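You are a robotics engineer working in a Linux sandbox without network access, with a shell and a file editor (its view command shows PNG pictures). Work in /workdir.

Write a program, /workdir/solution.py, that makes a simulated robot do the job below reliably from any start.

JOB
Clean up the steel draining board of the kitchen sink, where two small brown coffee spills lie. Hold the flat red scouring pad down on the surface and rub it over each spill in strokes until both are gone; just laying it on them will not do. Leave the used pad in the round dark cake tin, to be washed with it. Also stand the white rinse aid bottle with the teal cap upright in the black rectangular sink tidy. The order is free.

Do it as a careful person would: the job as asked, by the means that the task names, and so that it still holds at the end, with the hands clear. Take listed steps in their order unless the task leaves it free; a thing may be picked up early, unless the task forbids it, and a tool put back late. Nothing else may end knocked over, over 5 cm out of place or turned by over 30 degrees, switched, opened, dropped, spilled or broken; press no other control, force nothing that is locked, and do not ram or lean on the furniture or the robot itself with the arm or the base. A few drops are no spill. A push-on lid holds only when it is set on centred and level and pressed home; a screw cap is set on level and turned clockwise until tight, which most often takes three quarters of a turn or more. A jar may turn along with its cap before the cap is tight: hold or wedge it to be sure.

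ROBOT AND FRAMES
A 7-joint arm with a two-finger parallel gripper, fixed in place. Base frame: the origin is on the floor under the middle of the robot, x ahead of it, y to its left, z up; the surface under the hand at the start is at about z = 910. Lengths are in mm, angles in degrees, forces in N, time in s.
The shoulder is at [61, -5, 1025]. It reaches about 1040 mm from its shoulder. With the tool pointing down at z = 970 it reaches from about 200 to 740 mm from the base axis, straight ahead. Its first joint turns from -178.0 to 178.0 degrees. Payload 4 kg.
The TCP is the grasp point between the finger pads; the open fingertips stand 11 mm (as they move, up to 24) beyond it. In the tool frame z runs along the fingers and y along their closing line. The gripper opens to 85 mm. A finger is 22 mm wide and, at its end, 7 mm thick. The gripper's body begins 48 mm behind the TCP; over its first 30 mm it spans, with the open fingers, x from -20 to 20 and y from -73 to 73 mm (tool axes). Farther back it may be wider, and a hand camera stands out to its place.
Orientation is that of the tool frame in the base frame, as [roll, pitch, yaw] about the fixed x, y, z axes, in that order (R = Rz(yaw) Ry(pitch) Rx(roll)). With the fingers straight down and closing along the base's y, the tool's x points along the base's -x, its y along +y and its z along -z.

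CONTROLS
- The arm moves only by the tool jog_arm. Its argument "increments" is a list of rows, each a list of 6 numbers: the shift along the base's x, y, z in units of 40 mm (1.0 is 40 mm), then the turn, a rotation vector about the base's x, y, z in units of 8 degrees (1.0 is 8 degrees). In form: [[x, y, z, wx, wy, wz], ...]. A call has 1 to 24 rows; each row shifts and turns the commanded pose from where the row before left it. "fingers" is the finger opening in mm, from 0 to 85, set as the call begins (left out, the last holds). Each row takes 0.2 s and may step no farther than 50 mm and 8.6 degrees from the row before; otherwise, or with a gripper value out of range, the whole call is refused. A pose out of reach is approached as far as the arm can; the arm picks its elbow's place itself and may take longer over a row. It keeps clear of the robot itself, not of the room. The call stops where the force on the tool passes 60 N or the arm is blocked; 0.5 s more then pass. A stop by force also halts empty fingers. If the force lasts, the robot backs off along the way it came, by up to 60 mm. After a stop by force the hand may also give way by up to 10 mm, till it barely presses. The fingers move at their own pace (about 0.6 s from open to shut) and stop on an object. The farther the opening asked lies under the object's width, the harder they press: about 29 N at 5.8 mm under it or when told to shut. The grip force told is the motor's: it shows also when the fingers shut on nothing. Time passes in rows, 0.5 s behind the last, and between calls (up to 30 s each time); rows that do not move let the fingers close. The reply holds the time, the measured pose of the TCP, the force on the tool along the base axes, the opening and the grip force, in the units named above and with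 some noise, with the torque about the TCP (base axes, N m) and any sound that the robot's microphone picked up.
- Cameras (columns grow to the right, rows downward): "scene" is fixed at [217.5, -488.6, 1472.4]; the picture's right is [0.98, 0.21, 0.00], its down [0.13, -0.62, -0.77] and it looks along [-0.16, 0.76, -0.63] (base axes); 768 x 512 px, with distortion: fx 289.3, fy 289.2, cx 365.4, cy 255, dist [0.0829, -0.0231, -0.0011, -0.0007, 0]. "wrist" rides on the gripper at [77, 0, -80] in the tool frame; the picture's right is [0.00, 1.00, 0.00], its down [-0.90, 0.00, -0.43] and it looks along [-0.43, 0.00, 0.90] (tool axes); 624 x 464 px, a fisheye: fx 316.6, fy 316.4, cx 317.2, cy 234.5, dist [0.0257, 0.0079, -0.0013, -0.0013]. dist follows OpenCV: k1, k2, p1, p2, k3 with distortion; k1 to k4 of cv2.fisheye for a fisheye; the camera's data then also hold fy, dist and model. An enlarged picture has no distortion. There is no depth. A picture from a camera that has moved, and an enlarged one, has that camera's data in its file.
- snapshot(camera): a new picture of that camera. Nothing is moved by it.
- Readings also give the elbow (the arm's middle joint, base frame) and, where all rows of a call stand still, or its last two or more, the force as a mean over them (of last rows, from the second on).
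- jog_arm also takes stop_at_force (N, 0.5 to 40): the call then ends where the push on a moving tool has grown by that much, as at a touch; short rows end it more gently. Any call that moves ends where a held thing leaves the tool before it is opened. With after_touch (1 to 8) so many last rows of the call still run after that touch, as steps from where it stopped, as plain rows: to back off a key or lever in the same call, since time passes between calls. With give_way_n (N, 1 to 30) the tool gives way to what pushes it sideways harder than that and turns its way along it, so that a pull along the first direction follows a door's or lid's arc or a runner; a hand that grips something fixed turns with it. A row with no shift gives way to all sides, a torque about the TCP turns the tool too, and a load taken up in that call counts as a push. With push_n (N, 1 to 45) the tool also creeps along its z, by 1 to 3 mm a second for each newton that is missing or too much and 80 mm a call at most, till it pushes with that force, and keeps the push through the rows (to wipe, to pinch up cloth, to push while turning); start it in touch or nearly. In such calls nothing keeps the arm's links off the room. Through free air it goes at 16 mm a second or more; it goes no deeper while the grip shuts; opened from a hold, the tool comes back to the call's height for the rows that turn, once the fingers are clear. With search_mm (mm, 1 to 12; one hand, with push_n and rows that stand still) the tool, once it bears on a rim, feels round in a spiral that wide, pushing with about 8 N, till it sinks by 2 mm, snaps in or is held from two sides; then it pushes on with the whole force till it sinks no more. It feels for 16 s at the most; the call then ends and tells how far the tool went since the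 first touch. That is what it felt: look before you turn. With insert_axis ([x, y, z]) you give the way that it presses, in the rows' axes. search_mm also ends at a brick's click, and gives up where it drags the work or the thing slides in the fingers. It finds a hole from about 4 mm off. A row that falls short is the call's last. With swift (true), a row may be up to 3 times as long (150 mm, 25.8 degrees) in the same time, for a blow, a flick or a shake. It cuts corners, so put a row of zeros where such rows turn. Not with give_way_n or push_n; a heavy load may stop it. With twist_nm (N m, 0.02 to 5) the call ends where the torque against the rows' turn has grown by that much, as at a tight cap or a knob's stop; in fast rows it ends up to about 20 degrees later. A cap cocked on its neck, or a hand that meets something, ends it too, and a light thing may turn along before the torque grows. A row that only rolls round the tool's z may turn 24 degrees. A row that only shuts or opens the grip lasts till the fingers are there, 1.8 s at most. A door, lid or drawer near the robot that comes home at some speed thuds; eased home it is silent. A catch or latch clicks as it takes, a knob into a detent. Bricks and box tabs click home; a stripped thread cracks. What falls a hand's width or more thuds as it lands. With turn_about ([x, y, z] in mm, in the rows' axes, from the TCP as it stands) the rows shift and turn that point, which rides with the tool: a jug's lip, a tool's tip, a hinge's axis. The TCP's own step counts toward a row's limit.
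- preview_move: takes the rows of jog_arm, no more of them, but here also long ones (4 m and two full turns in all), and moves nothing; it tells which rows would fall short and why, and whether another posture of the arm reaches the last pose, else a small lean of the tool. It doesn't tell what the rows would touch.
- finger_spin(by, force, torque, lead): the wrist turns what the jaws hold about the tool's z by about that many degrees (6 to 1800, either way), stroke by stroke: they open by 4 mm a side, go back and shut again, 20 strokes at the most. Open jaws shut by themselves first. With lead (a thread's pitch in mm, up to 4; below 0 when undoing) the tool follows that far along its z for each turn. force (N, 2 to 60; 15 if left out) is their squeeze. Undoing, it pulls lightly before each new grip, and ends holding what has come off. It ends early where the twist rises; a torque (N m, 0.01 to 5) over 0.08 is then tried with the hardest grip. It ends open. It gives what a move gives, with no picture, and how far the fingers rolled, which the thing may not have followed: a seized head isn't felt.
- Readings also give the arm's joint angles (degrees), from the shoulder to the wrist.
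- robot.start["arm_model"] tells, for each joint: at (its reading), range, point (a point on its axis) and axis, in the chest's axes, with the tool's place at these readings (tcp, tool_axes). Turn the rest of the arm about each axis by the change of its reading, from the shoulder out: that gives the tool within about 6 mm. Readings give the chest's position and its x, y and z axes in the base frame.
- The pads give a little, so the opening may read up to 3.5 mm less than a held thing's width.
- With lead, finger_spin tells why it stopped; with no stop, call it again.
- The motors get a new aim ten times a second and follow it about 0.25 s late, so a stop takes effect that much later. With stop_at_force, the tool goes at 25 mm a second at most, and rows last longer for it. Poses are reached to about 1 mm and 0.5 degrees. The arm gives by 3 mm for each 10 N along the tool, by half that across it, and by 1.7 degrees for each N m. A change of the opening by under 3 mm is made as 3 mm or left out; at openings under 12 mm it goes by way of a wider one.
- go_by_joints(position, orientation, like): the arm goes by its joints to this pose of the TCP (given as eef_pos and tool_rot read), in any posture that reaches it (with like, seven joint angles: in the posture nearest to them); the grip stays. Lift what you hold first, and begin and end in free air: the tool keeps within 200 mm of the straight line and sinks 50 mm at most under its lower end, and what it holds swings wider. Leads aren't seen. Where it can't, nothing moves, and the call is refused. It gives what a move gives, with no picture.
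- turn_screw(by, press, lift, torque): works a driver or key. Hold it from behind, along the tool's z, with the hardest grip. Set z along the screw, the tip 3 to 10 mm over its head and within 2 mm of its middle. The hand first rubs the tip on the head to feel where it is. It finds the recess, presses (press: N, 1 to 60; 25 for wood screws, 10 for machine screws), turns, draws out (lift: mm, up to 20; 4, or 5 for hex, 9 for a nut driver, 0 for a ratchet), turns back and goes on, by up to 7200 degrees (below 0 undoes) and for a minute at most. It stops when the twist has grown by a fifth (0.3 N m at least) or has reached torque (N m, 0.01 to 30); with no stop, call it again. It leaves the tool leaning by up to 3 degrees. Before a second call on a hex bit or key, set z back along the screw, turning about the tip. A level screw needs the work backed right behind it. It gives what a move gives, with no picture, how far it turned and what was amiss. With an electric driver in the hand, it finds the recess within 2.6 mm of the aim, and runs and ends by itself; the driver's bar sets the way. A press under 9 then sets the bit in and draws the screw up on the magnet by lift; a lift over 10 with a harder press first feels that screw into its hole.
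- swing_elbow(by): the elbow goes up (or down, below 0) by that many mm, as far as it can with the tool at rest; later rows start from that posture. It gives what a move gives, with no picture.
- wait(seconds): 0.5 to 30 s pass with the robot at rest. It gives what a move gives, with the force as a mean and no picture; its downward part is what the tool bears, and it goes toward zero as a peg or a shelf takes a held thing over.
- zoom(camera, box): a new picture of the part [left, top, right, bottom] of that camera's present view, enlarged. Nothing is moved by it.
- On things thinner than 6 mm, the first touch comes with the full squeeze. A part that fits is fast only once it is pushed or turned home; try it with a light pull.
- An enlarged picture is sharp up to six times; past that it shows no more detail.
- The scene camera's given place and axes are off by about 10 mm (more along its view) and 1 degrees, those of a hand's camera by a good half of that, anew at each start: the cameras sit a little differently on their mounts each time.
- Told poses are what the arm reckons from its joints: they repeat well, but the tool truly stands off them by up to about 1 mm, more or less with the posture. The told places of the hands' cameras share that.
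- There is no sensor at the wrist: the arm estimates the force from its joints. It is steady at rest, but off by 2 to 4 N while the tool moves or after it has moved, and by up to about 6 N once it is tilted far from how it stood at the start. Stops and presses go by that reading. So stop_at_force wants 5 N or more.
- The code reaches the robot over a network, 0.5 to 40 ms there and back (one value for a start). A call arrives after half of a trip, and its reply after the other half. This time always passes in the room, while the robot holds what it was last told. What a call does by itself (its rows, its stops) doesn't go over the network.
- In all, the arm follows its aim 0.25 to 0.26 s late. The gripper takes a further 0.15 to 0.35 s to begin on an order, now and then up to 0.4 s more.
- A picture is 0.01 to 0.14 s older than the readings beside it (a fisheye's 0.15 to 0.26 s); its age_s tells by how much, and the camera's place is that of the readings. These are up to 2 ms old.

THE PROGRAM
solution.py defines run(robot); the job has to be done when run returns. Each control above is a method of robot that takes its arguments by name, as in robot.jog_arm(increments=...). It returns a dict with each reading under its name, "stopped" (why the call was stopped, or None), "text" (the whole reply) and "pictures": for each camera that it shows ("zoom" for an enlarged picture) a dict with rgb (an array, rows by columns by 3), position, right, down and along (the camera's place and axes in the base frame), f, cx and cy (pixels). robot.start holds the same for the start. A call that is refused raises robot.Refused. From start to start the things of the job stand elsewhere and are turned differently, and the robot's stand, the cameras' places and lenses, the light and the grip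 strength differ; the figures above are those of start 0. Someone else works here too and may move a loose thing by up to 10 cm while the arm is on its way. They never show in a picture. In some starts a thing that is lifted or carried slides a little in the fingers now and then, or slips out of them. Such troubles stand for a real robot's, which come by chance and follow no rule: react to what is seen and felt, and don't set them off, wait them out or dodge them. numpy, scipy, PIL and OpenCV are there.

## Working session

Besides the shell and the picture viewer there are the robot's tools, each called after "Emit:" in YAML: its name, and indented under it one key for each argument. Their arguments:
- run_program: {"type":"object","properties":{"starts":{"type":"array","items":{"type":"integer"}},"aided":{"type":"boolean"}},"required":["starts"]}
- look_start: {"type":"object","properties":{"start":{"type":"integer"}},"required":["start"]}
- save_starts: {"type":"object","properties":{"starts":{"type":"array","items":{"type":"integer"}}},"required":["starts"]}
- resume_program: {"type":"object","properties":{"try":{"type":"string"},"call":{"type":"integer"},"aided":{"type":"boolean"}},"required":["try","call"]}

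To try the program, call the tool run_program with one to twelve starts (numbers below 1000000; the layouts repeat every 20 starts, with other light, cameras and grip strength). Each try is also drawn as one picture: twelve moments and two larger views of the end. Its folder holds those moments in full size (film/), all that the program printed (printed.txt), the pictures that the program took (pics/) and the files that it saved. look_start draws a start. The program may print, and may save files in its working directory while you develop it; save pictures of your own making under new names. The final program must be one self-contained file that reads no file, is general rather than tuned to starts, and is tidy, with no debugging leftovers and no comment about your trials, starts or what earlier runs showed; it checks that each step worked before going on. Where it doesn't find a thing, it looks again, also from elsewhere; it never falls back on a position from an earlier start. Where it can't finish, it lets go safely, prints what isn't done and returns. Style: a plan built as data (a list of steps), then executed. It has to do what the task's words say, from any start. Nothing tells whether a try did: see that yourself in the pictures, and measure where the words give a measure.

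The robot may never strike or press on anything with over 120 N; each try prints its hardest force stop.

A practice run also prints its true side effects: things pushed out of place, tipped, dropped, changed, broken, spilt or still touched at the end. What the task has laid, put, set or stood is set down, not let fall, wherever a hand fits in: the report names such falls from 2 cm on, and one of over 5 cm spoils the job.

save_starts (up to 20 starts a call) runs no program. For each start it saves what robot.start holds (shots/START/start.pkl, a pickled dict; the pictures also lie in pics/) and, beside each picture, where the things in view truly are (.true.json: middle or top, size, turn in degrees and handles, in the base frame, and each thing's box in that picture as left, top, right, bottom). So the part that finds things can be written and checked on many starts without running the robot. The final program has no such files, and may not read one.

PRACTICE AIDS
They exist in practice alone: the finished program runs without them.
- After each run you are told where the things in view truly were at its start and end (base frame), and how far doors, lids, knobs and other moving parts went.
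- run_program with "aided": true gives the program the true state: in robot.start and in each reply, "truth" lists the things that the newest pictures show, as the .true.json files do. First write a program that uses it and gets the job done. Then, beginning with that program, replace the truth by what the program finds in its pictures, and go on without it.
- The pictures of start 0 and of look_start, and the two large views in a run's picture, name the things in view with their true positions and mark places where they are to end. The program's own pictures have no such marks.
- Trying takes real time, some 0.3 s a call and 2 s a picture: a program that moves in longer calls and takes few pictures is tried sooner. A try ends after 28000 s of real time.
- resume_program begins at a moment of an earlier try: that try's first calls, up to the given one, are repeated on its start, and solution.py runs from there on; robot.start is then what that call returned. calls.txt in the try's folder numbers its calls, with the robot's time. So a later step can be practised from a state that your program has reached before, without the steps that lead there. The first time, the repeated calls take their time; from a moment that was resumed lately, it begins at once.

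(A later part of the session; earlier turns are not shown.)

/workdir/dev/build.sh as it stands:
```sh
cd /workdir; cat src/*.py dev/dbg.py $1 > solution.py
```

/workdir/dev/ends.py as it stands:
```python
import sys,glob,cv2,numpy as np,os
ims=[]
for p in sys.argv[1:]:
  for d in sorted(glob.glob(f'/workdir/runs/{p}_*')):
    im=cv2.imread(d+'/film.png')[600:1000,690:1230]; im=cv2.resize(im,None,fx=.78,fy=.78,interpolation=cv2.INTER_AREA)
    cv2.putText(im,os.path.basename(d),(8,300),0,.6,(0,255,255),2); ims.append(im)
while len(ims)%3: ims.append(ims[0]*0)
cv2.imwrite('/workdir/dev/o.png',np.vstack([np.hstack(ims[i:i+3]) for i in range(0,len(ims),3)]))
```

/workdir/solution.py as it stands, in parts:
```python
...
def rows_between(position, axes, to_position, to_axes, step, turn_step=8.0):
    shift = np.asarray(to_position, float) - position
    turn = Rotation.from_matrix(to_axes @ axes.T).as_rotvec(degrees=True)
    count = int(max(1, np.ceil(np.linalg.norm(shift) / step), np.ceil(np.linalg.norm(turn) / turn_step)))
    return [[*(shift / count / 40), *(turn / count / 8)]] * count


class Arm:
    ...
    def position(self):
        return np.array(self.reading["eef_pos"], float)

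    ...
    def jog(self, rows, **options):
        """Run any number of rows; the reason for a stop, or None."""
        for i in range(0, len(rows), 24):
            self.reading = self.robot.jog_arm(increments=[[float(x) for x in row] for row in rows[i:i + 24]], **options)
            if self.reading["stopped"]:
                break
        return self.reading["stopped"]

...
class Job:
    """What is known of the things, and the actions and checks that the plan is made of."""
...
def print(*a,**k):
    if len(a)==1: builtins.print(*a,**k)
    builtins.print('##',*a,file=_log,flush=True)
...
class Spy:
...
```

Emit:
run_program:
  starts: [60,61,62,63,64,65,66,67,68,69,70,71]

```text
start 60: the program ran to its end; ended at 217 s after 162 calls; force stops 0; side effects: none; picture: runs/018_start60/film.png
truly, at the start (base frame, mm): rinse aid bottle middle [334.0, 423.0, 994.0], turned 33.0 degrees; scouring pad middle [508.0, 30.0, 913.0], turned 180.0 degrees; cake tin top [722.0, 239.0, 915.0], turned 180.0 degrees; lid middle [334.0, 423.0, 1073.0], turned 33.0 degrees; cake tin middle [722.0, 238.0, 949.0], turned 180.0 degrees
truly, at the end (base frame, mm): rinse aid bottle middle [705.0, -26.0, 996.0], turned -27.0 degrees; scouring pad middle [731.0, 242.0, 920.0]; cake tin top [722.0, 239.0, 915.0], turned 180.0 degrees; lid middle [705.0, -26.0, 1075.0], turned -27.0 degrees; cake tin middle [722.0, 238.0, 949.0], turned 180.0 degrees; sink tidy middle [695.0, 2.0, 958.0], turned 102.0 degrees; soap dispenser pump middle [862.0, -80.0, 1071.0], slid to -0.0 (shut 0.0, open 13.0)
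truly, parts that move: soap dispenser pump slides from 0 (shut) to 13 (open) mm: -0 at the start, -0 to -0 on the way, -0 at the end; kitchen sink tap spout turns from 0 (shut) to 60 (open) degrees: 0 at the start, 0 to 0 on the way, 0 at the end; kitchen window catch turns from 0 (shut) to 90 (open) degrees: 0 at the start, 0 to 0 on the way, 0 at the end
The job is done.

start 61: the program ran to its end; ended at 211 s after 152 calls; force stops 0; side effects: none; picture: runs/018_start61/film.png
truly, at the start (base frame, mm): rinse aid bottle middle [431.0, 540.0, 994.0], turned 141.0 degrees; sink tidy top [691.0, 77.0, 912.0], turned 68.0 degrees; scouring pad middle [508.0, 130.0, 913.0], turned 180.0 degrees; cake tin top [722.0, 339.0, 915.0], turned 180.0 degrees; lid middle [431.0, 540.0, 1073.0], turned 141.0 degrees; cake tin middle [722.0, 338.0, 949.0], turned 180.0 degrees; sink tidy middle [701.0, 102.0, 958.0], turned 68.0 degrees
truly, at the end (base frame, mm): rinse aid bottle middle [689.0, 77.0, 996.0], turned 92.0 degrees; sink tidy top [691.0, 77.0, 912.0], turned 68.0 degrees; scouring pad middle [731.0, 344.0, 920.0]; cake tin top [721.0, 338.0, 915.0], turned 180.0 degrees; lid middle [689.0, 77.0, 1075.0], turned 92.0 degrees; sink tidy middle [701.0, 102.0, 958.0], turned 68.0 degrees; soap dispenser pump middle [862.0, 20.0, 1071.0], slid to -0.0 (shut 0.0, open 13.0); cake tin middle [721.0, 337.0, 949.0], turned 180.0 degrees; soap dispenser middle [862.0, 10.0, 981.0], turned -90.0 degrees; lid middle [975.0, 0.0, 1215.0], turned -90.0 degrees; hand gel bottle middle [975.0, 0.0, 1166.0], turned -90.0 degrees
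truly, parts that move: soap dispenser pump slides from 0 (shut) to 13 (open) mm: -0 at the start, -0 to -0 on the way, -0 at the end; kitchen sink tap spout turns from 0 (shut) to 60 (open) degrees: 0 at the start, 0 to 0 on the way, 0 at the end; kitchen window catch turns from 0 (shut) to 90 (open) degrees: 0 at the start, 0 to 0 on the way, 0 at the end
The job is done.

start 62: the program ran to its end; ended at 211 s after 151 calls; force stops 0; side effects: none; picture: runs/018_start62/film.png
truly, at the start (base frame, mm): rinse aid bottle middle [440.0, 540.0, 994.0], turned -141.0 degrees; scouring pad middle [508.0, 80.0, 913.0], turned 180.0 degrees; cake tin top [722.0, 290.0, 915.0], turned 180.0 degrees; lid middle [440.0, 540.0, 1073.0], turned -141.0 degrees; cake tin middle [722.0, 288.0, 949.0], turned 180.0 degrees
truly, at the end (base frame, mm): rinse aid bottle middle [691.0, 40.0, 996.0], turned 167.0 degrees; scouring pad middle [727.0, 289.0, 920.0]; cake tin top [722.0, 290.0, 915.0], turned 180.0 degrees; lid middle [691.0, 40.0, 1075.0], turned 167.0 degrees; sink tidy middle [715.0, 47.0, 958.0], turned 18.0 degrees; cake tin middle [722.0, 288.0, 949.0], turned 180.0 degrees; soap dispenser pump middle [862.0, -30.0, 1071.0], slid to -0.0 (shut 0.0, open 13.0); soap dispenser middle [862.0, -40.0, 981.0], turned -90.0 degrees
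truly, parts that move: soap dispenser pump slides from 0 (shut) to 13 (open) mm: -0 at the start, -0 to -0 on the way, -0 at the end; kitchen sink tap spout turns from 0 (shut) to 60 (open) degrees: 0 at the start, 0 to 0 on the way, 0 at the end
The job is done.

start 63: the program ran to its end; ended at 208 s after 152 calls; force stops 0; side effects: none; picture: runs/018_start63/film.png
truly, at the start (base frame, mm): rinse aid bottle middle [256.0, 451.0, 994.0], turned 123.0 degrees; scouring pad middle [508.0, 80.0, 913.0], turned 180.0 degrees; cake tin top [722.0, 290.0, 915.0], turned 180.0 degrees; lid middle [256.0, 451.0, 1073.0], turned 123.0 degrees; cake tin middle [722.0, 288.0, 949.0], turned 180.0 degrees
truly, at the end (base frame, mm): rinse aid bottle middle [735.0, 29.0, 996.0], turned 59.0 degrees; scouring pad middle [731.0, 293.0, 920.0]; cake tin top [722.0, 290.0, 915.0], turned 180.0 degrees; lid middle [735.0, 29.0, 1075.0], turned 59.0 degrees; sink tidy middle [708.0, 25.0, 958.0], turned -175.0 degrees; cake tin middle [722.0, 288.0, 949.0], turned 180.0 degrees; soap dispenser pump middle [862.0, -30.0, 1071.0], slid to -0.0 (shut 0.0, open 13.0); soap dispenser middle [862.0, -40.0, 981.0], turned -90.0 degrees
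truly, parts that move: soap dispenser pump slides from 0 (shut) to 13 (open) mm: -0 at the start, -0 to -0 on the way, -0 at the end; kitchen sink tap spout turns from 0 (shut) to 60 (open) degrees: 0 at the start, 0 to 0 on the way, 0 at the end; cutlery top drawer slides from 0 (shut) to 390 (open) mm: 0 at the start, 0 to 0 on the way, 0 at the end; kitchen sink tap lever turns from 0 (shut) to 40 (open) degrees: -0 at the start, -0 to -0 on the way, -0 at the end
The job is done.

start 64: the program ran to its end; ended at 221 s after 162 calls; force stops 0; side effects: none; picture: runs/018_start64/film.png
truly, at the start (base frame, mm): rinse aid bottle middle [347.0, 464.0, 994.0], turned -97.0 degrees; scouring pad middle [558.0, 80.0, 913.0], turned 180.0 degrees; lid middle [347.0, 464.0, 1073.0], turned -97.0 degrees
truly, at the end (base frame, mm): rinse aid bottle middle [741.0, 20.0, 996.0], turned -153.0 degrees; scouring pad middle [779.0, 293.0, 920.0]; cake tin top [769.0, 288.0, 915.0], turned 180.0 degrees; lid middle [741.0, 20.0, 1075.0], turned -153.0 degrees; sink tidy middle [771.0, 22.0, 958.0], turned 3.0 degrees; cake tin middle [769.0, 287.0, 949.0], turned 180.0 degrees; soap dispenser pump middle [912.0, -31.0, 1071.0], slid to -0.0 (shut 0.0, open 13.0)
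truly, parts that move: soap dispenser pump slides from 0 (shut) to 13 (open) mm: -0 at the start, -0 to -0 on the way, -0 at the end; kitchen sink tap spout turns from 0 (shut) to 60 (open) degrees: 0 at the start, 0 to 0 on the way, 0 at the end; cutlery top drawer slides from 0 (shut) to 390 (open) mm: 0 at the start, 0 to 0 on the way, 0 at the end; kitchen window catch turns from 0 (shut) to 90 (open) degrees: 0 at the start, 0 to 0 on the way, 0 at the end
The job is done.

start 65: the program ran to its end; ended at 208 s after 153 calls; force stops 0; side effects: none; picture: runs/018_start65/film.png
truly, at the start (base frame, mm): rinse aid bottle middle [551.0, 692.0, 994.0], turned 69.0 degrees; scouring pad middle [564.0, 91.0, 913.0], turned 161.0 degrees; cake tin top [772.0, 289.0, 915.0], turned 180.0 degrees
truly, at the end (base frame, mm): rinse aid bottle middle [771.0, 18.0, 996.0], turned 16.0 degrees; scouring pad middle [781.0, 292.0, 920.0]; cake tin top [772.0, 289.0, 915.0], turned 180.0 degrees; lid middle [771.0, 18.0, 1075.0], turned 16.0 degrees; sink tidy middle [748.0, 18.0, 958.0], turned -180.0 degrees; cake tin middle [772.0, 288.0, 949.0], turned 180.0 degrees; soap dispenser pump middle [912.0, -31.0, 1071.0], slid to -0.0 (shut 0.0, open 13.0)
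truly, parts that move: soap dispenser pump slides from 0 (shut) to 13 (open) mm: -0 at the start, -0 to -0 on the way, -0 at the end; kitchen sink tap spout turns from 0 (shut) to 60 (open) degrees: 0 at the start, 0 to 0 on the way, 0 at the end; kitchen window catch turns from 0 (shut) to 90 (open) degrees: 0 at the start, 0 to 0 on the way, 0 at the end; kitchen sink tap lever turns from 0 (shut) to 40 (open) degrees: -0 at the start, -0 to -0 on the way, -0 at the end
The job is done.

start 66: the program ran to its end; ended at 219 s after 152 calls; force stops 0; side effects: none; picture: runs/018_start66/film.png
truly, at the start (base frame, mm): rinse aid bottle middle [401.0, 522.0, 994.0], turned 118.0 degrees; scouring pad middle [558.0, 130.0, 913.0], turned 180.0 degrees; cake tin top [772.0, 339.0, 915.0], turned 180.0 degrees
truly, at the end (base frame, mm): rinse aid bottle middle [752.0, 81.0, 996.0], turned 68.0 degrees; scouring pad middle [777.0, 341.0, 920.0]; cake tin top [767.0, 337.0, 915.0], turned 180.0 degrees; lid middle [752.0, 81.0, 1075.0], turned 68.0 degrees; sink tidy middle [761.0, 108.0, 958.0], turned 70.0 degrees; soap dispenser pump middle [912.0, 19.0, 1071.0], slid to -0.0 (shut 0.0, open 13.0); cake tin middle [767.0, 335.0, 949.0], turned 180.0 degrees
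truly, parts that move: soap dispenser pump slides from 0 (shut) to 13 (open) mm: -0 at the start, -0 to -0 on the way, -0 at the end; kitchen sink tap spout turns from 0 (shut) to 60 (open) degrees: 0 at the start, 0 to 0 on the way, 0 at the end
The job is done.

start 67: the program ran to its end; ended at 205 s after 151 calls; force stops 0; side effects: none; picture: runs/018_start67/film.png
truly, at the start (base frame, mm): rinse aid bottle middle [434.0, 473.0, 994.0], turned -11.0 degrees; scouring pad middle [506.0, 48.0, 913.0], turned 95.0 degrees; cake tin top [722.0, 239.0, 915.0], turned 180.0 degrees; lid middle [434.0, 473.0, 1073.0], turned -11.0 degrees
truly, at the end (base frame, mm): rinse aid bottle middle [726.0, -49.0, 996.0], turned -67.0 degrees; scouring pad middle [728.0, 238.0, 920.0]; cake tin top [722.0, 239.0, 915.0], turned 180.0 degrees; lid middle [726.0, -49.0, 1075.0], turned -67.0 degrees; cake tin middle [722.0, 238.0, 949.0], turned 180.0 degrees; sink tidy middle [704.0, -39.0, 958.0], turned 158.0 degrees; soap dispenser pump middle [862.0, -80.0, 1071.0], slid to -0.0 (shut 0.0, open 13.0)
truly, parts that move: soap dispenser pump slides from 0 (shut) to 13 (open) mm: -0 at the start, -0 to -0 on the way, -0 at the end; kitchen sink tap spout turns from 0 (shut) to 60 (open) degrees: 0 at the start, 0 to 0 on the way, 0 at the end; kitchen sink tap lever turns from 0 (shut) to 40 (open) degrees: -0 at the start, -0 to -0 on the way, -0 at the end
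The job is done.

start 68: the program ran to its end; ended at 208 s after 152 calls; force stops 0; side effects: none; picture: runs/018_start68/film.png
truly, at the start (base frame, mm): rinse aid bottle middle [284.0, 583.0, 994.0], turned 119.0 degrees; scouring pad middle [508.0, 130.0, 913.0], turned 180.0 degrees
truly, at the end (base frame, mm): rinse aid bottle middle [725.0, 85.0, 996.0], turned 57.0 degrees; scouring pad middle [732.0, 345.0, 920.0]; cake tin top [722.0, 340.0, 915.0], turned 180.0 degrees; lid middle [725.0, 85.0, 1075.0], turned 57.0 degrees; sink tidy middle [709.0, 106.0, 958.0], turned 130.0 degrees; soap dispenser pump middle [862.0, 20.0, 1071.0], slid to -0.0 (shut 0.0, open 13.0); cake tin middle [722.0, 338.0, 949.0], turned 180.0 degrees; soap dispenser middle [862.0, 10.0, 981.0], turned -90.0 degrees; lid middle [975.0, 0.0, 1215.0], turned -90.0 degrees; hand gel bottle middle [975.0, 0.0, 1166.0], turned -90.0 degrees
truly, parts that move: soap dispenser pump slides from 0 (shut) to 13 (open) mm: -0 at the start, -0 to -0 on the way, -0 at the end; kitchen sink tap spout turns from 0 (shut) to 60 (open) degrees: 0 at the start, 0 to 0 on the way, 0 at the end; kitchen window catch turns from 0 (shut) to 90 (open) degrees: 0 at the start, 0 to 0 on the way, 0 at the end; cutlery top drawer slides from 0 (shut) to 390 (open) mm: 0 at the start, 0 to 0 on the way, 0 at the end
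The job is done.

start 69: the program ran to its end; ended at 216 s after 153 calls; force stops 0; side effects: none; picture: runs/018_start69/film.png
truly, at the start (base frame, mm): rinse aid bottle middle [397.0, 624.0, 994.0], turned -68.0 degrees; scouring pad middle [508.0, 30.0, 913.0], turned 180.0 degrees; cake tin top [722.0, 239.0, 915.0], turned 180.0 degrees; sink tidy middle [729.0, -36.0, 958.0], turned -87.0 degrees
truly, at the end (base frame, mm): rinse aid bottle middle [728.0, -7.0, 996.0], turned -130.0 degrees; scouring pad middle [731.0, 241.0, 920.0]; cake tin top [721.0, 239.0, 915.0], turned 180.0 degrees; lid middle [728.0, -7.0, 1075.0], turned -130.0 degrees; cake tin middle [721.0, 238.0, 949.0], turned 180.0 degrees; sink tidy middle [729.0, -36.0, 958.0], turned -87.0 degrees; soap dispenser pump middle [862.0, -80.0, 1071.0], slid to -0.0 (shut 0.0, open 13.0)
truly, parts that move: soap dispenser pump slides from 0 (shut) to 13 (open) mm: -0 at the start, -0 to -0 on the way, -0 at the end; kitchen sink tap spout turns from 0 (shut) to 60 (open) degrees: 0 at the start, 0 to 0 on the way, 0 at the end
The job is done.

start 70: the program ran to its end; ended at 223 s after 152 calls; force stops 0; side effects: none; picture: runs/018_start70/film.png
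truly, at the start (base frame, mm): rinse aid bottle middle [669.0, 590.0, 994.0], turned -65.0 degrees; sink tidy top [820.0, 120.0, 912.0], turned 180.0 degrees; scouring pad middle [575.0, 129.0, 913.0], turned -116.0 degrees; cake tin top [772.0, 339.0, 915.0], turned 180.0 degrees
truly, at the end (base frame, mm): rinse aid bottle middle [818.0, 121.0, 996.0], turned -100.0 degrees; scouring pad middle [775.0, 339.0, 920.0]; cake tin top [766.0, 335.0, 915.0], turned 179.0 degrees; lid middle [818.0, 121.0, 1075.0], turned -100.0 degrees; sink tidy middle [793.0, 120.0, 958.0], turned 180.0 degrees; soap dispenser pump middle [912.0, 19.0, 1071.0], slid to -0.0 (shut 0.0, open 13.0); cake tin middle [766.0, 334.0, 949.0], turned 179.0 degrees
truly, parts that move: soap dispenser pump slides from 0 (shut) to 13 (open) mm: -0 at the start, -0 to -0 on the way, -0 at the end; kitchen sink tap spout turns from 0 (shut) to 60 (open) degrees: 0 at the start, 0 to 0 on the way, 0 at the end; kitchen window catch turns from 0 (shut) to 90 (open) degrees: 0 at the start, 0 to 0 on the way, 0 at the end
The job is done.

start 71: the program ran to its end; ended at 210 s after 152 calls; force stops 0; side effects: none; picture: runs/018_start71/film.png
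truly, at the start (base frame, mm): rinse aid bottle middle [429.0, 593.0, 994.0], turned 170.0 degrees; sink tidy top [732.0, 69.0, 912.0], turned -162.0 degrees; scouring pad middle [525.0, 87.0, 913.0], turned -65.0 degrees; cake tin top [722.0, 290.0, 915.0], turned 180.0 degrees; lid middle [429.0, 593.0, 1073.0], turned 170.0 degrees; cake tin middle [722.0, 288.0, 949.0], turned 180.0 degrees; sink tidy middle [706.0, 60.0, 958.0], turned -162.0 degrees
truly, at the end (base frame, mm): rinse aid bottle middle [731.0, 69.0, 996.0], turned 118.0 degrees; sink tidy top [732.0, 69.0, 912.0], turned -162.0 degrees; scouring pad middle [729.0, 292.0, 920.0]; cake tin top [721.0, 289.0, 915.0], turned 180.0 degrees; lid middle [731.0, 69.0, 1075.0], turned 118.0 degrees; sink tidy middle [706.0, 60.0, 958.0], turned -162.0 degrees; cake tin middle [721.0, 287.0, 949.0], turned 180.0 degrees; soap dispenser pump middle [862.0, -30.0, 1071.0], slid to -0.0 (shut 0.0, open 13.0); soap dispenser middle [862.0, -40.0, 981.0], turned -90.0 degrees
truly, parts that move: soap dispenser pump slides from 0 (shut) to 13 (open) mm: -0 at the start, -0 to -0 on the way, -0 at the end; kitchen sink tap spout turns from 0 (shut) to 60 (open) degrees: 0 at the start, 0 to 0 on the way, 0 at the end
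The job is done.
```

```bash
cd /workdir && python3 dev/ends.py 018; for d in runs/018_*; do echo $d; grep held_cap $d/log.txt | tr '\n' ' '; echo; grep -c . $d/printed.txt; grep find_stains $d/log.txt | cut -c1-200| sed 's/array//g'; done
```

```text
runs/018_start60
## held_cap [ 5.7 -0.2 -6.3] ## held_cap [ 5.9 -0.5 -6.6] ## held_cap [ 6.1 -0.3 -5.7] ## held_cap [ 7.5 -0.5 -7.5] 
1
## find_stains [(([516. , -77.1]), ([570. , -27.1]), 2188), (([512. , 178.9]), ([572. , 228.9]), 2108)]
## find_stains [(([ 508. , -105.1]), ([582. , -49.1]), 3256), (([506. , 178.9]), ([570. , 226.9]), 2416)]
## find_stains []
runs/018_start61
## held_cap [ 5.6 -0.3 -5.3] ## held_cap [ 5.4 -0.4 -5.3] ## held_cap [ 4.9 -0.3 -5.4] ## held_cap [ 6.  -0.2 -7. ] 
1
## find_stains [(([510. ,  21.4]), ([566. ,  71.4]), 2200), (([508. , 277.4]), ([568. , 325.4]), 2132)]
## find_stains [(([508. ,  19.4]), ([566. ,  79.4]), 2748), (([502. , 275.4]), ([564. , 325.4]), 2416)]
## find_stains []
runs/018_start62
## held_cap [ 5.6  0.6 -6.1] ## held_cap [ 5.6  0.5 -5.9] ## held_cap [ 5.6  0.2 -5.5] ## held_cap [ 6.9  0.4 -6.8] 
1
## find_stains [(([514. , -23.7]), ([566. ,  24.3]), 2104), (([512. , 230.3]), ([570. , 280.3]), 2096)]
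## find_stains [(([512. , -27.7]), ([568. ,  28.3]), 2560), (([504. , 228.3]), ([566. , 278.3]), 2436)]
## find_stains []
runs/018_start63
## held_cap [ 4.7  0.9 -5.7] ## held_cap [ 4.8  0.7 -6.1] ## held_cap [ 4.7  0.2 -6.7] ## held_cap [ 6.   0.1 -7.3] 
1
## find_stains [(([514. , -25.9]), ([568. ,  24.1]), 2164), (([512. , 230.1]), ([570. , 278.1]), 2032)]
## find_stains [(([512. , -27.9]), ([570. ,  28.1]), 2660), (([506. , 228.1]), ([568. , 278.1]), 2392)]
## find_stains []
runs/018_start64
## held_cap [ 6.6 -0.6 -5.9] ## held_cap [ 6.2 -0.4 -6. ] ## held_cap [ 6.7 -0.2 -5.9] ## held_cap [ 7.9 -0.1 -6.9] 
1
## find_stains [(([560., -23.]), ([612.,  25.]), 2032), (([558., 231.]), ([616., 277.]), 1904)]
## find_stains [(([552., 231.]), ([614., 279.]), 2336), (([548., -65.]), ([624., -25.]), 1840)]
## find_stains []
runs/018_start65
## held_cap [ 7.9 -0.8 -5. ] ## held_cap [ 8.  -1.2 -4.7] ## held_cap [ 6.6 -0.5 -3.8] ## held_cap [ 7.  -0.6 -4.2] 
1
## find_stains [(([560. , -27.3]), ([612. ,  20.7]), 1980), (([558. , 228.7]), ([614. , 270.7]), 1744)]
## find_stains [(([558. , -29.3]), ([616. ,  26.7]), 2568), (([550. , 226.7]), ([612. , 274.7]), 2324)]
## find_stains []
runs/018_start66
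## held_cap [ 6.4 -0.6 -6.4] ## held_cap [ 6.1 -0.6 -6.3] ## held_cap [ 6.5 -0.3 -5.9] ## held_cap [ 7.3 -0.6 -7.2] 
1
## find_stains [(([556. , 276.8]), ([616. , 324.8]), 2084), (([562. ,  22.8]), ([616. ,  70.8]), 2072)]
## find_stains [(([560. ,  20.8]), ([618. ,  74.8]), 2520), (([554. , 274.8]), ([614. , 324.8]), 2380)]
## find_stains []
runs/018_start67
## held_cap [ 5.6  0.5 -5.5] ## held_cap [ 5.2  0.2 -5.3] ## held_cap [ 4.9  0.2 -5.8] ## held_cap [ 5.7  0.1 -7.2] 
1
## find_stains [(([508. , 182.1]), ([570. , 230.1]), 2140), (([512. , -71.9]), ([564. , -27.9]), 1780)]
## find_stains [(([502. , 182.1]), ([566. , 228.1]), 2348), (([510. , -73.9]), ([564. , -21.9]), 2348)]
## find_stains []
runs/018_start68
## held_cap [ 5.3 -0.2 -5.2] ## held_cap [ 5.1 -0.2 -5.4] ## held_cap [ 5.9 -0.2 -5.1] ## held_cap [ 6.9 -0.6 -5.3] 
1
## find_stains [(([512. ,  24.7]), ([566. ,  72.7]), 2144), (([508. , 278.7]), ([566. , 324.7]), 1976)]
## find_stains [(([508. ,  22.7]), ([568. ,  76.7]), 2624), (([504. , 276.7]), ([564. , 324.7]), 2296)]
## find_stains []
runs/018_start69
## held_cap [ 5.3 -0.4 -5.5] ## held_cap [ 5.6 -0.5 -5.5] ## held_cap [ 5.5  0.2 -6.3] ## held_cap [ 5.4  0.3 -7.1] 
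1
## find_stains [(([514. , -74.6]), ([566. , -26.6]), 2144), (([512. , 181.4]), ([572. , 229.4]), 2016)]
## find_stains [(([512. , -76.6]), ([568. , -14.6]), 2736), (([506. , 179.4]), ([568. , 229.4]), 2460)]
## find_stains []
runs/018_start70
## held_cap [ 7.6 -0.5 -5.8] ## held_cap [ 7.7 -0.5 -6. ] ## held_cap [ 6.4 -0.1 -5.1] ## held_cap [ 6.9 -0.6 -5.8] 
1
## find_stains [(([560. , 280.1]), ([618. , 326.1]), 1896), (([558. ,  20.1]), ([618. ,  64.1]), 1192)]
## find_stains [(([553.6, 278.1]), ([615.6, 328.1]), 2452), (([555.6,  18.1]), ([623.6,  66.1]), 2028)]
## find_stains []
runs/018_start71
## held_cap [ 5.8  0.5 -5. ] ## held_cap [ 6.1  0.7 -5.3] ## held_cap [ 5.5  0.2 -6. ] ## held_cap [ 6.1  0.3 -6.8] 
1
## find_stains [(([510., 229.]), ([570., 277.]), 2028), (([514., -29.]), ([566.,  11.]), 1304)]
## find_stains [(([503.8, 227. ]), ([573.8, 279. ]), 2616), (([511.8, -31. ]), ([567.8,  15. ]), 1972)]
## find_stains []
```

View /workdir/dev/o.png

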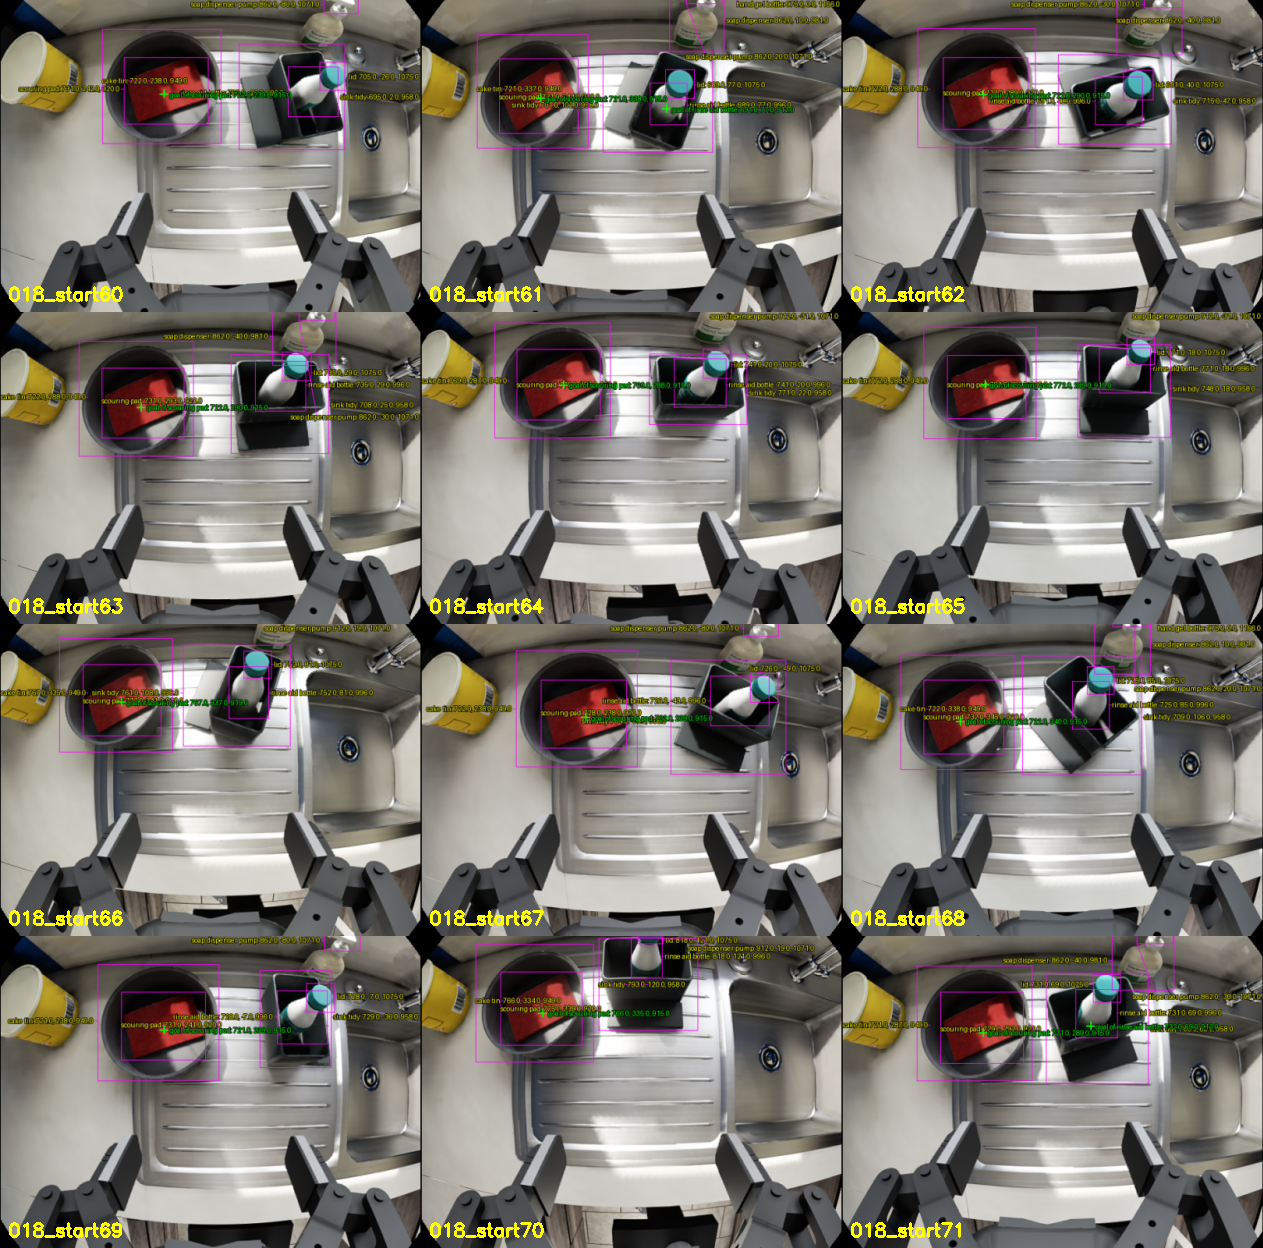

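```bash
cd /workdir && cat > dev/fault.py <<'EOF'
# practice only: drop the load on purpose in one of the carries, to exercise the recovery code
import os
FAULTS=[2,3,4,5,7,8,9,1]
_carry=Job.carry
def _faulty(self,poses,**o):
    self.n=getattr(self,'n',0)+1
    if self.n==self.fault:
        a=self.arm; rows=[]; here=(a.position,a.axes)
        for p in poses: rows+=rows_between(*here,*p,o.get('step',35)); here=(np.asarray(p[0],float),p[1])
        k=max(1,int(len(rows)*self.frac))
        a.jog(rows[:k]); print('FAULT drop at',a.position.round(),'n',self.n); builtins.print('drop in carry',self.n,a.position.round())
        a.jog((rows[k:]+[a.STILL]*4)[:4],fingers=60); a.jog(rows[k+4:]+[a.STILL]*3,fingers=0)
        poses=poses[-1:]
    return _carry(self,poses,**o)
Job.carry=_faulty
_run=run
def run(robot):
    seed=int(robot.start['pictures']['wrist']['rgb'].sum())
    rng=np.random.default_rng(seed)
    Job.fault=int(rng.choice(FAULTS)); Job.frac=rng.uniform(.3,.9)
    _run(Spy(robot))
EOF
sh dev/build.sh dev/fault.py; python3 -m py_compile solution.py && echo ok
```

```text
ok
```

Emit:
run_program:
  starts: [72,73,74,75,76,77,78,79,80,81,82,83]
  aided: true

```text
start 72: the program ran to its end; ended at 252 s after 192 calls; force stops 0; side effects: none; picture: runs/019_start72/film.png
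truly, at the start (base frame, mm): rinse aid bottle middle [405.0, 465.0, 994.0], turned -147.0 degrees; scouring pad middle [508.0, 80.0, 913.0], turned 180.0 degrees; cake tin top [722.0, 289.0, 915.0], turned 180.0 degrees; lid middle [405.0, 465.0, 1073.0], turned -147.0 degrees
truly, at the end (base frame, mm): rinse aid bottle middle [694.0, 35.0, 996.0], turned 163.0 degrees; scouring pad middle [731.0, 292.0, 920.0]; cake tin top [722.0, 289.0, 915.0], turned 180.0 degrees; lid middle [694.0, 35.0, 1075.0], turned 163.0 degrees; sink tidy middle [701.0, 7.0, 958.0], turned -75.0 degrees; cake tin middle [722.0, 288.0, 949.0], turned 180.0 degrees; soap dispenser pump middle [862.0, -30.0, 1071.0], slid to -0.0 (shut 0.0, open 13.0); soap dispenser middle [862.0, -40.0, 981.0], turned -90.0 degrees
truly, parts that move: soap dispenser pump slides from 0 (shut) to 13 (open) mm: -0 at the start, -0 to -0 on the way, -0 at the end; kitchen sink tap spout turns from 0 (shut) to 60 (open) degrees: 0 at the start, 0 to 0 on the way, 0 at the end; kitchen window catch turns from 0 (shut) to 90 (open) degrees: 0 at the start, 0 to 0 on the way, 0 at the end
drop in carry 7 [518. 128. 992.]
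Trying to leave the pad in the cake tin: the carrying broke off: the fingers are empty
The job is done.

start 73: the program ran to its end; ended at 247 s after 192 calls; force stops 0; side effects: none; picture: runs/019_start73/film.png
truly, at the start (base frame, mm): rinse aid bottle middle [427.0, 529.0, 994.0], turned -57.0 degrees; scouring pad middle [560.0, 120.0, 913.0], turned -105.0 degrees; cake tin top [772.0, 339.0, 915.0], turned 180.0 degrees
truly, at the end (base frame, mm): rinse aid bottle middle [781.0, 118.0, 996.0], turned -102.0 degrees; sink tidy top [777.0, 118.0, 912.0], turned -113.0 degrees; scouring pad middle [776.0, 340.0, 920.0]; cake tin top [768.0, 337.0, 915.0], turned 180.0 degrees; lid middle [781.0, 118.0, 1075.0], turned -102.0 degrees; sink tidy middle [767.0, 92.0, 958.0], turned -113.0 degrees; soap dispenser pump middle [912.0, 19.0, 1071.0], slid to -0.0 (shut 0.0, open 13.0); cake tin middle [768.0, 336.0, 949.0], turned 180.0 degrees
truly, parts that move: soap dispenser pump slides from 0 (shut) to 13 (open) mm: -0 at the start, -0 to -0 on the way, -0 at the end; kitchen sink tap spout turns from 0 (shut) to 60 (open) degrees: 0 at the start, 0 to 0 on the way, 0 at the end; kitchen window catch turns from 0 (shut) to 90 (open) degrees: 0 at the start, 0 to 0 on the way, 0 at the end
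drop in carry 7 [573. 173. 992.]
Trying to leave the pad in the cake tin: the carrying broke off: the fingers are empty
The job is done.

start 74: the program ran to its end; ended at 264 s after 192 calls; force stops 0; side effects: none; picture: runs/019_start74/film.png
truly, at the start (base frame, mm): rinse aid bottle middle [328.0, 518.0, 994.0], turned -142.0 degrees; sink tidy top [803.0, 100.0, 912.0], turned 174.0 degrees; scouring pad middle [558.0, 130.0, 913.0], turned 180.0 degrees; cake tin top [772.0, 339.0, 915.0], turned 180.0 degrees; lid middle [328.0, 518.0, 1073.0], turned -142.0 degrees
truly, at the end (base frame, mm): rinse aid bottle middle [800.0, 100.0, 996.0], turned 163.0 degrees; scouring pad middle [779.0, 342.0, 920.0]; cake tin top [770.0, 338.0, 915.0], turned 180.0 degrees; lid middle [800.0, 100.0, 1075.0], turned 163.0 degrees; sink tidy middle [776.0, 102.0, 958.0], turned 174.0 degrees; soap dispenser pump middle [912.0, 19.0, 1071.0], slid to -0.0 (shut 0.0, open 13.0); cake tin middle [770.0, 337.0, 949.0], turned 180.0 degrees
truly, parts that move: soap dispenser pump slides from 0 (shut) to 13 (open) mm: -0 at the start, -0 to -0 on the way, -0 at the end; kitchen sink tap spout turns from 0 (shut) to 60 (open) degrees: 0 at the start, 0 to 0 on the way, 0 at the end
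drop in carry 7 [ 563.  176. 1006.]
Trying to leave the pad in the cake tin: the carrying broke off: the fingers are empty
The job is done.

start 75: the program ran to its end; ended at 210 s after 154 calls; force stops 0; side effects: none; picture: runs/019_start75/film.png
truly, at the start (base frame, mm): rinse aid bottle middle [322.0, 460.0, 994.0], turned -79.0 degrees; scouring pad middle [515.0, 18.0, 913.0], turned 121.0 degrees; cake tin top [722.0, 239.0, 915.0], turned 180.0 degrees
truly, at the end (base frame, mm): rinse aid bottle middle [751.0, -9.0, 996.0], turned -138.0 degrees; sink tidy top [729.0, -32.0, 912.0], turned 164.0 degrees; scouring pad middle [730.0, 240.0, 920.0]; cake tin top [722.0, 239.0, 915.0], turned 180.0 degrees; lid middle [751.0, -9.0, 1075.0], turned -138.0 degrees; cake tin middle [722.0, 238.0, 949.0], turned 180.0 degrees; sink tidy middle [703.0, -25.0, 958.0], turned 164.0 degrees; soap dispenser pump middle [862.0, -80.0, 1071.0], slid to -0.0 (shut 0.0, open 13.0)
truly, parts that move: soap dispenser pump slides from 0 (shut) to 13 (open) mm: -0 at the start, -0 to -0 on the way, -0 at the end; kitchen sink tap spout turns from 0 (shut) to 60 (open) degrees: 0 at the start, 0 to 0 on the way, 0 at the end; kitchen window catch turns from 0 (shut) to 90 (open) degrees: 0 at the start, 0 to 0 on the way, 0 at the end; kitchen sink tap lever turns from 0 (shut) to 40 (open) degrees: -0 at the start, -0 to -0 on the way, -0 at the end
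drop in carry 1 [ 322.  459. 1077.]
The job is done.

start 76: the program ran to its end; ended at 409 s after 329 calls; force stops 0; side effects: sink spray tipped; sink spray was dropped, not set down; picture: runs/019_start76/film.png
truly, at the start (base frame, mm): rinse aid bottle middle [528.0, 390.0, 994.0], turned -33.0 degrees; scouring pad middle [558.0, 80.0, 913.0], turned 180.0 degrees; cake tin top [772.0, 289.0, 915.0], turned 180.0 degrees; lid middle [528.0, 390.0, 1073.0], turned -33.0 degrees; cake tin middle [772.0, 288.0, 949.0], turned 180.0 degrees; sink tidy middle [750.0, 20.0, 958.0], turned -73.0 degrees
truly, at the end (base frame, mm): rinse aid bottle middle [288.0, 952.0, 935.0], turned 90.0 degrees; sink tidy top [742.0, 47.0, 912.0], turned -73.0 degrees; scouring pad middle [781.0, 292.0, 920.0]; cake tin top [772.0, 289.0, 915.0], turned 180.0 degrees; sink tidy middle [750.0, 20.0, 958.0], turned -73.0 degrees; cake tin middle [772.0, 288.0, 949.0], turned 180.0 degrees; soap dispenser pump middle [912.0, -31.0, 1071.0], slid to -0.0 (shut 0.0, open 13.0)
truly, parts that move: soap dispenser pump slides from 0 (shut) to 13 (open) mm: -0 at the start, -0 to -0 on the way, -0 at the end; kitchen sink tap spout turns from 0 (shut) to 60 (open) degrees: 0 at the start, 0 to 0 on the way, 0 at the end
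drop in carry 2 [ 560.  390. 1093.]
Trying to stand the rinse aid bottle in the sink tidy: the carrying broke off: the fingers are empty
Trying to stand the rinse aid bottle in the sink tidy: the bottle is not to be seen
Trying to stand the rinse aid bottle in the sink tidy: the bottle is not to be seen
Trying to stand the rinse aid bottle in the sink tidy: the bottle is not to be seen
Trying to have the bottle still standing in the tidy: the bottle is not to be seen
Not done: stand the rinse aid bottle in the sink tidy
Not done: have the bottle still standing in the tidy

start 77: the program ran to its end; ended at 448 s after 367 calls; force stops 0; side effects: sink spray tipped; sink spray was dropped, not set down; picture: runs/019_start77/film.png
truly, at the start (base frame, mm): rinse aid bottle middle [530.0, 454.0, 994.0], turned -100.0 degrees; scouring pad middle [517.0, 20.0, 913.0], turned 107.0 degrees; cake tin top [722.0, 240.0, 915.0], turned 180.0 degrees; sink tidy middle [705.0, -21.0, 958.0], turned 16.0 degrees
truly, at the end (base frame, mm): rinse aid bottle middle [617.0, 189.0, 934.0], turned 19.0 degrees; sink tidy top [679.0, -28.0, 912.0], turned 16.0 degrees; scouring pad middle [742.0, 246.0, 920.0]; cake tin top [732.0, 243.0, 915.0], turned 179.0 degrees; lid middle [643.0, 114.0, 934.0], turned 19.0 degrees; cake tin middle [732.0, 242.0, 949.0], turned 179.0 degrees; sink tidy middle [705.0, -21.0, 958.0], turned 16.0 degrees; soap dispenser pump middle [862.0, -80.0, 1071.0], slid to -0.0 (shut 0.0, open 13.0)
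truly, parts that move: soap dispenser pump slides from 0 (shut) to 13 (open) mm: -0 at the start, -0 to -0 on the way, -0 at the end; kitchen sink tap spout turns from 0 (shut) to 60 (open) degrees: 0 at the start, 0 to 0 on the way, 0 at the end
drop in carry 3 [ 515.  310. 1093.]
Trying to stand the rinse aid bottle in the sink tidy: the carrying broke off: the fingers are empty
Trying to stand the rinse aid bottle in the sink tidy: the bottle is not to be seen
Trying to stand the rinse aid bottle in the sink tidy: the bottle is not to be seen
Trying to stand the rinse aid bottle in the sink tidy: the bottle is not to be seen
Trying to have the bottle still standing in the tidy: the bottle is not to be seen
Not done: stand the rinse aid bottle in the sink tidy
Not done: have the bottle still standing in the tidy

start 78: the program ran to its end; ended at 376 s after 321 calls; force stops 0; side effects: sink spray tipped; sink spray was dropped, not set down; picture: runs/019_start78/film.png
truly, at the start (base frame, mm): rinse aid bottle middle [446.0, 463.0, 994.0], turned 43.0 degrees; scouring pad middle [508.0, 80.0, 913.0], turned 180.0 degrees; cake tin top [722.0, 289.0, 915.0], turned 180.0 degrees; lid middle [446.0, 463.0, 1073.0], turned 43.0 degrees; sink tidy middle [692.0, 66.0, 958.0], turned -170.0 degrees; cake tin middle [722.0, 288.0, 949.0], turned 180.0 degrees
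truly, at the end (base frame, mm): rinse aid bottle middle [600.0, 180.0, 934.0], turned 3.0 degrees; sink tidy top [719.0, 71.0, 912.0], turned -170.0 degrees; scouring pad middle [732.0, 294.0, 920.0]; cake tin top [722.0, 289.0, 915.0], turned 180.0 degrees; lid middle [604.0, 101.0, 934.0], turned 3.0 degrees; sink tidy middle [692.0, 66.0, 958.0], turned -170.0 degrees; cake tin middle [722.0, 288.0, 949.0], turned 180.0 degrees; soap dispenser pump middle [862.0, -30.0, 1071.0], slid to -0.0 (shut 0.0, open 13.0); soap dispenser middle [862.0, -40.0, 981.0], turned -90.0 degrees
truly, parts that move: soap dispenser pump slides from 0 (shut) to 13 (open) mm: -0 at the start, -0 to -0 on the way, -0 at the end; kitchen sink tap spout turns from 0 (shut) to 60 (open) degrees: 0 at the start, 0 to 0 on the way, 0 at the end
drop in carry 3 [ 546.  279. 1094.]
Trying to stand the rinse aid bottle in the sink tidy: the carrying broke off: the fingers are empty
Trying to stand the rinse aid bottle in the sink tidy: the bottle is not to be seen
Trying to stand the rinse aid bottle in the sink tidy: the bottle is not to be seen
Trying to stand the rinse aid bottle in the sink tidy: the bottle is not to be seen
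Trying to have the bottle still standing in the tidy: the bottle is not to be seen
Not done: stand the rinse aid bottle in the sink tidy
Not done: have the bottle still standing in the tidy

start 79: the program ran to its end; ended at 381 s after 322 calls; force stops 0; side effects: sink spray tipped; sink spray was dropped, not set down; picture: runs/019_start79/film.png
truly, at the start (base frame, mm): rinse aid bottle middle [455.0, 624.0, 994.0], turned 157.0 degrees; sink tidy top [769.0, -58.0, 913.0], turned 173.0 degrees; scouring pad middle [490.0, 26.0, 913.0], turned -82.0 degrees; cake tin top [729.0, 171.0, 913.0], turned 90.0 degrees
truly, at the end (base frame, mm): rinse aid bottle middle [573.0, -301.0, 766.0], turned 42.0 degrees; sink tidy top [769.0, -58.0, 913.0], turned 173.0 degrees; scouring pad middle [738.0, 175.0, 918.0]; cake tin top [729.0, 171.0, 913.0], turned 90.0 degrees; cake tin middle [729.0, 171.0, 947.0], turned 90.0 degrees; sink tidy middle [741.0, -55.0, 959.0], turned 173.0 degrees; soap dispenser pump middle [862.0, -80.0, 1071.0], slid to -0.0 (shut 0.0, open 13.0)
truly, parts that move: soap dispenser pump slides from 0 (shut) to 13 (open) mm: -0 at the start, -0 to -0 on the way, -0 at the end; kitchen sink tap spout turns from 0 (shut) to 60 (open) degrees: 0 at the start, 0 to 0 on the way, 0 at the end
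drop in carry 4 [ 550.  -56. 1143.]
Trying to stand the rinse aid bottle in the sink tidy: the carrying broke off: the fingers are empty
Trying to stand the rinse aid bottle in the sink tidy: the bottle is not to be seen
Trying to stand the rinse aid bottle in the sink tidy: the bottle is not to be seen
Trying to stand the rinse aid bottle in the sink tidy: the bottle is not to be seen
Trying to have the bottle still standing in the tidy: the bottle is not to be seen
Not done: stand the rinse aid bottle in the sink tidy
Not done: have the bottle still standing in the tidy

start 80: the program ran to its end; ended at 263 s after 195 calls; force stops 0; side effects: none; picture: runs/019_start80/film.png
truly, at the start (base frame, mm): rinse aid bottle middle [334.0, 423.0, 994.0], turned 33.0 degrees; scouring pad middle [508.0, 30.0, 913.0], turned 180.0 degrees; cake tin top [722.0, 239.0, 915.0], turned 180.0 degrees; lid middle [334.0, 423.0, 1073.0], turned 33.0 degrees; cake tin middle [722.0, 238.0, 949.0], turned 180.0 degrees
truly, at the end (base frame, mm): rinse aid bottle middle [702.0, -24.0, 996.0], turned -27.0 degrees; scouring pad middle [730.0, 241.0, 920.0]; cake tin top [722.0, 239.0, 915.0], turned 180.0 degrees; lid middle [702.0, -24.0, 1075.0], turned -27.0 degrees; cake tin middle [722.0, 238.0, 949.0], turned 180.0 degrees; sink tidy middle [695.0, 2.0, 958.0], turned 102.0 degrees; soap dispenser pump middle [862.0, -80.0, 1071.0], slid to -0.0 (shut 0.0, open 13.0)
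truly, parts that move: soap dispenser pump slides from 0 (shut) to 13 (open) mm: -0 at the start, -0 to -0 on the way, -0 at the end; kitchen sink tap spout turns from 0 (shut) to 60 (open) degrees: 0 at the start, 0 to 0 on the way, 0 at the end; kitchen window catch turns from 0 (shut) to 90 (open) degrees: 0 at the start, 0 to 0 on the way, 0 at the end
drop in carry 8 [ 520.  165. 1019.]
Trying to leave the pad in the cake tin: the carrying broke off: the fingers are empty
The job is done.

start 81: the program ran to its end; ended at 451 s after 359 calls; force stops 0; side effects: sink spray tipped; sink spray was dropped, not set down; picture: runs/019_start81/film.png
truly, at the start (base frame, mm): rinse aid bottle middle [431.0, 540.0, 994.0], turned 141.0 degrees; scouring pad middle [508.0, 130.0, 913.0], turned 180.0 degrees; cake tin top [722.0, 340.0, 915.0], turned 180.0 degrees; lid middle [431.0, 540.0, 1073.0], turned 141.0 degrees
truly, at the end (base frame, mm): rinse aid bottle middle [551.0, -144.0, 766.0], turned 58.0 degrees; sink tidy top [697.0, 95.0, 912.0], turned 59.0 degrees; scouring pad middle [732.0, 345.0, 920.0]; cake tin top [721.0, 339.0, 915.0], turned 180.0 degrees; sink tidy middle [711.0, 118.0, 958.0], turned 59.0 degrees; soap dispenser pump middle [862.0, 20.0, 1071.0], slid to -0.0 (shut 0.0, open 13.0); cake tin middle [721.0, 338.0, 949.0], turned 180.0 degrees; soap dispenser middle [862.0, 10.0, 981.0], turned -90.0 degrees; lid middle [975.0, 0.0, 1215.0], turned -90.0 degrees; hand gel bottle middle [975.0, 0.0, 1166.0], turned -90.0 degrees
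truly, parts that move: soap dispenser pump slides from 0 (shut) to 13 (open) mm: -0 at the start, -0 to -0 on the way, -0 at the end; kitchen sink tap spout turns from 0 (shut) to 60 (open) degrees: 0 at the start, 0 to 0 on the way, 0 at the end; kitchen window catch turns from 0 (shut) to 90 (open) degrees: 0 at the start, 0 to 0 on the way, 0 at the end
drop in carry 4 [ 529.   76. 1167.]
Trying to stand the rinse aid bottle in the sink tidy: the carrying broke off: the fingers are empty
Trying to stand the rinse aid bottle in the sink tidy: the bottle is not to be seen
Trying to stand the rinse aid bottle in the sink tidy: the bottle is not to be seen
Trying to stand the rinse aid bottle in the sink tidy: the bottle is not to be seen
Trying to have the bottle still standing in the tidy: the bottle is not to be seen
Not done: stand the rinse aid bottle in the sink tidy
Not done: have the bottle still standing in the tidy

start 82: the program ran to its end; ended at 393 s after 329 calls; force stops 0; side effects: sink spray tipped; sink spray was dropped, not set down; picture: runs/019_start82/film.png
truly, at the start (base frame, mm): rinse aid bottle middle [440.0, 540.0, 994.0], turned -141.0 degrees; scouring pad middle [508.0, 80.0, 913.0], turned 180.0 degrees; cake tin top [722.0, 290.0, 915.0], turned 180.0 degrees; lid middle [440.0, 540.0, 1073.0], turned -141.0 degrees
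truly, at the end (base frame, mm): rinse aid bottle middle [600.0, 302.0, 936.0], turned -7.0 degrees; sink tidy top [689.0, 39.0, 912.0], turned 18.0 degrees; scouring pad middle [731.0, 289.0, 920.0]; cake tin top [724.0, 290.0, 915.0], turned 179.0 degrees; lid middle [596.0, 223.0, 925.0], turned -7.0 degrees; sink tidy middle [715.0, 47.0, 958.0], turned 18.0 degrees; cake tin middle [724.0, 289.0, 949.0], turned 179.0 degrees; soap dispenser pump middle [862.0, -30.0, 1071.0], slid to -0.0 (shut 0.0, open 13.0); soap dispenser middle [862.0, -40.0, 981.0], turned -90.0 degrees
truly, parts that move: soap dispenser pump slides from 0 (shut) to 13 (open) mm: -0 at the start, -0 to -0 on the way, -0 at the end; kitchen sink tap spout turns from 0 (shut) to 60 (open) degrees: 0 at the start, 0 to 0 on the way, 0 at the end
drop in carry 3 [ 528.  265. 1094.]
Trying to stand the rinse aid bottle in the sink tidy: the carrying broke off: the fingers are empty
Trying to stand the rinse aid bottle in the sink tidy: the bottle is not to be seen
Trying to stand the rinse aid bottle in the sink tidy: the bottle is not to be seen
Trying to stand the rinse aid bottle in the sink tidy: the bottle is not to be seen
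Trying to have the bottle still standing in the tidy: the bottle is not to be seen
Not done: stand the rinse aid bottle in the sink tidy
Not done: have the bottle still standing in the tidy

start 83: the program ran to its end; ended at 381 s after 325 calls; force stops 0; side effects: sink spray tipped; sink spray was dropped, not set down; picture: runs/019_start83/film.png
truly, at the start (base frame, mm): rinse aid bottle middle [256.0, 451.0, 994.0], turned 123.0 degrees; scouring pad middle [508.0, 80.0, 913.0], turned 180.0 degrees; cake tin top [722.0, 289.0, 915.0], turned 180.0 degrees; lid middle [256.0, 451.0, 1073.0], turned 123.0 degrees; cake tin middle [722.0, 288.0, 949.0], turned 180.0 degrees
truly, at the end (base frame, mm): rinse aid bottle middle [830.0, 109.0, 936.0], turned -154.0 degrees; sink tidy top [733.0, 29.0, 912.0], turned -173.0 degrees; scouring pad middle [726.0, 295.0, 920.0]; cake tin top [720.0, 296.0, 915.0], turned -179.0 degrees; sink tidy middle [706.0, 26.0, 958.0], turned -173.0 degrees; cake tin middle [720.0, 294.0, 949.0], turned -179.0 degrees; soap dispenser pump middle [862.0, -30.0, 1071.0], slid to -0.0 (shut 0.0, open 13.0); lid middle [866.0, 38.0, 938.0], turned -154.0 degrees; soap dispenser middle [862.0, -40.0, 981.0], turned -90.0 degrees
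truly, parts that move: soap dispenser pump slides from 0 (shut) to 13 (open) mm: -0 at the start, -0 to -0 on the way, -0 at the end; kitchen sink tap spout turns from 0 (shut) to 60 (open) degrees: 0 at the start, 0 to 0 on the way, 0 at the end; cutlery top drawer slides from 0 (shut) to 390 (open) mm: 0 at the start, 0 to 0 on the way, 0 at the end
drop in carry 5 [ 665.   30. 1190.]
Trying to stand the rinse aid bottle in the sink tidy: the carrying broke off: the fingers are empty
Trying to stand the rinse aid bottle in the sink tidy: the bottle is not to be seen
Trying to stand the rinse aid bottle in the sink tidy: the bottle is not to be seen
Trying to stand the rinse aid bottle in the sink tidy: the bottle is not to be seen
Trying to have the bottle still standing in the tidy: the bottle is not to be seen
Not done: stand the rinse aid bottle in the sink tidy
Not done: have the bottle still standing in the tidy
```

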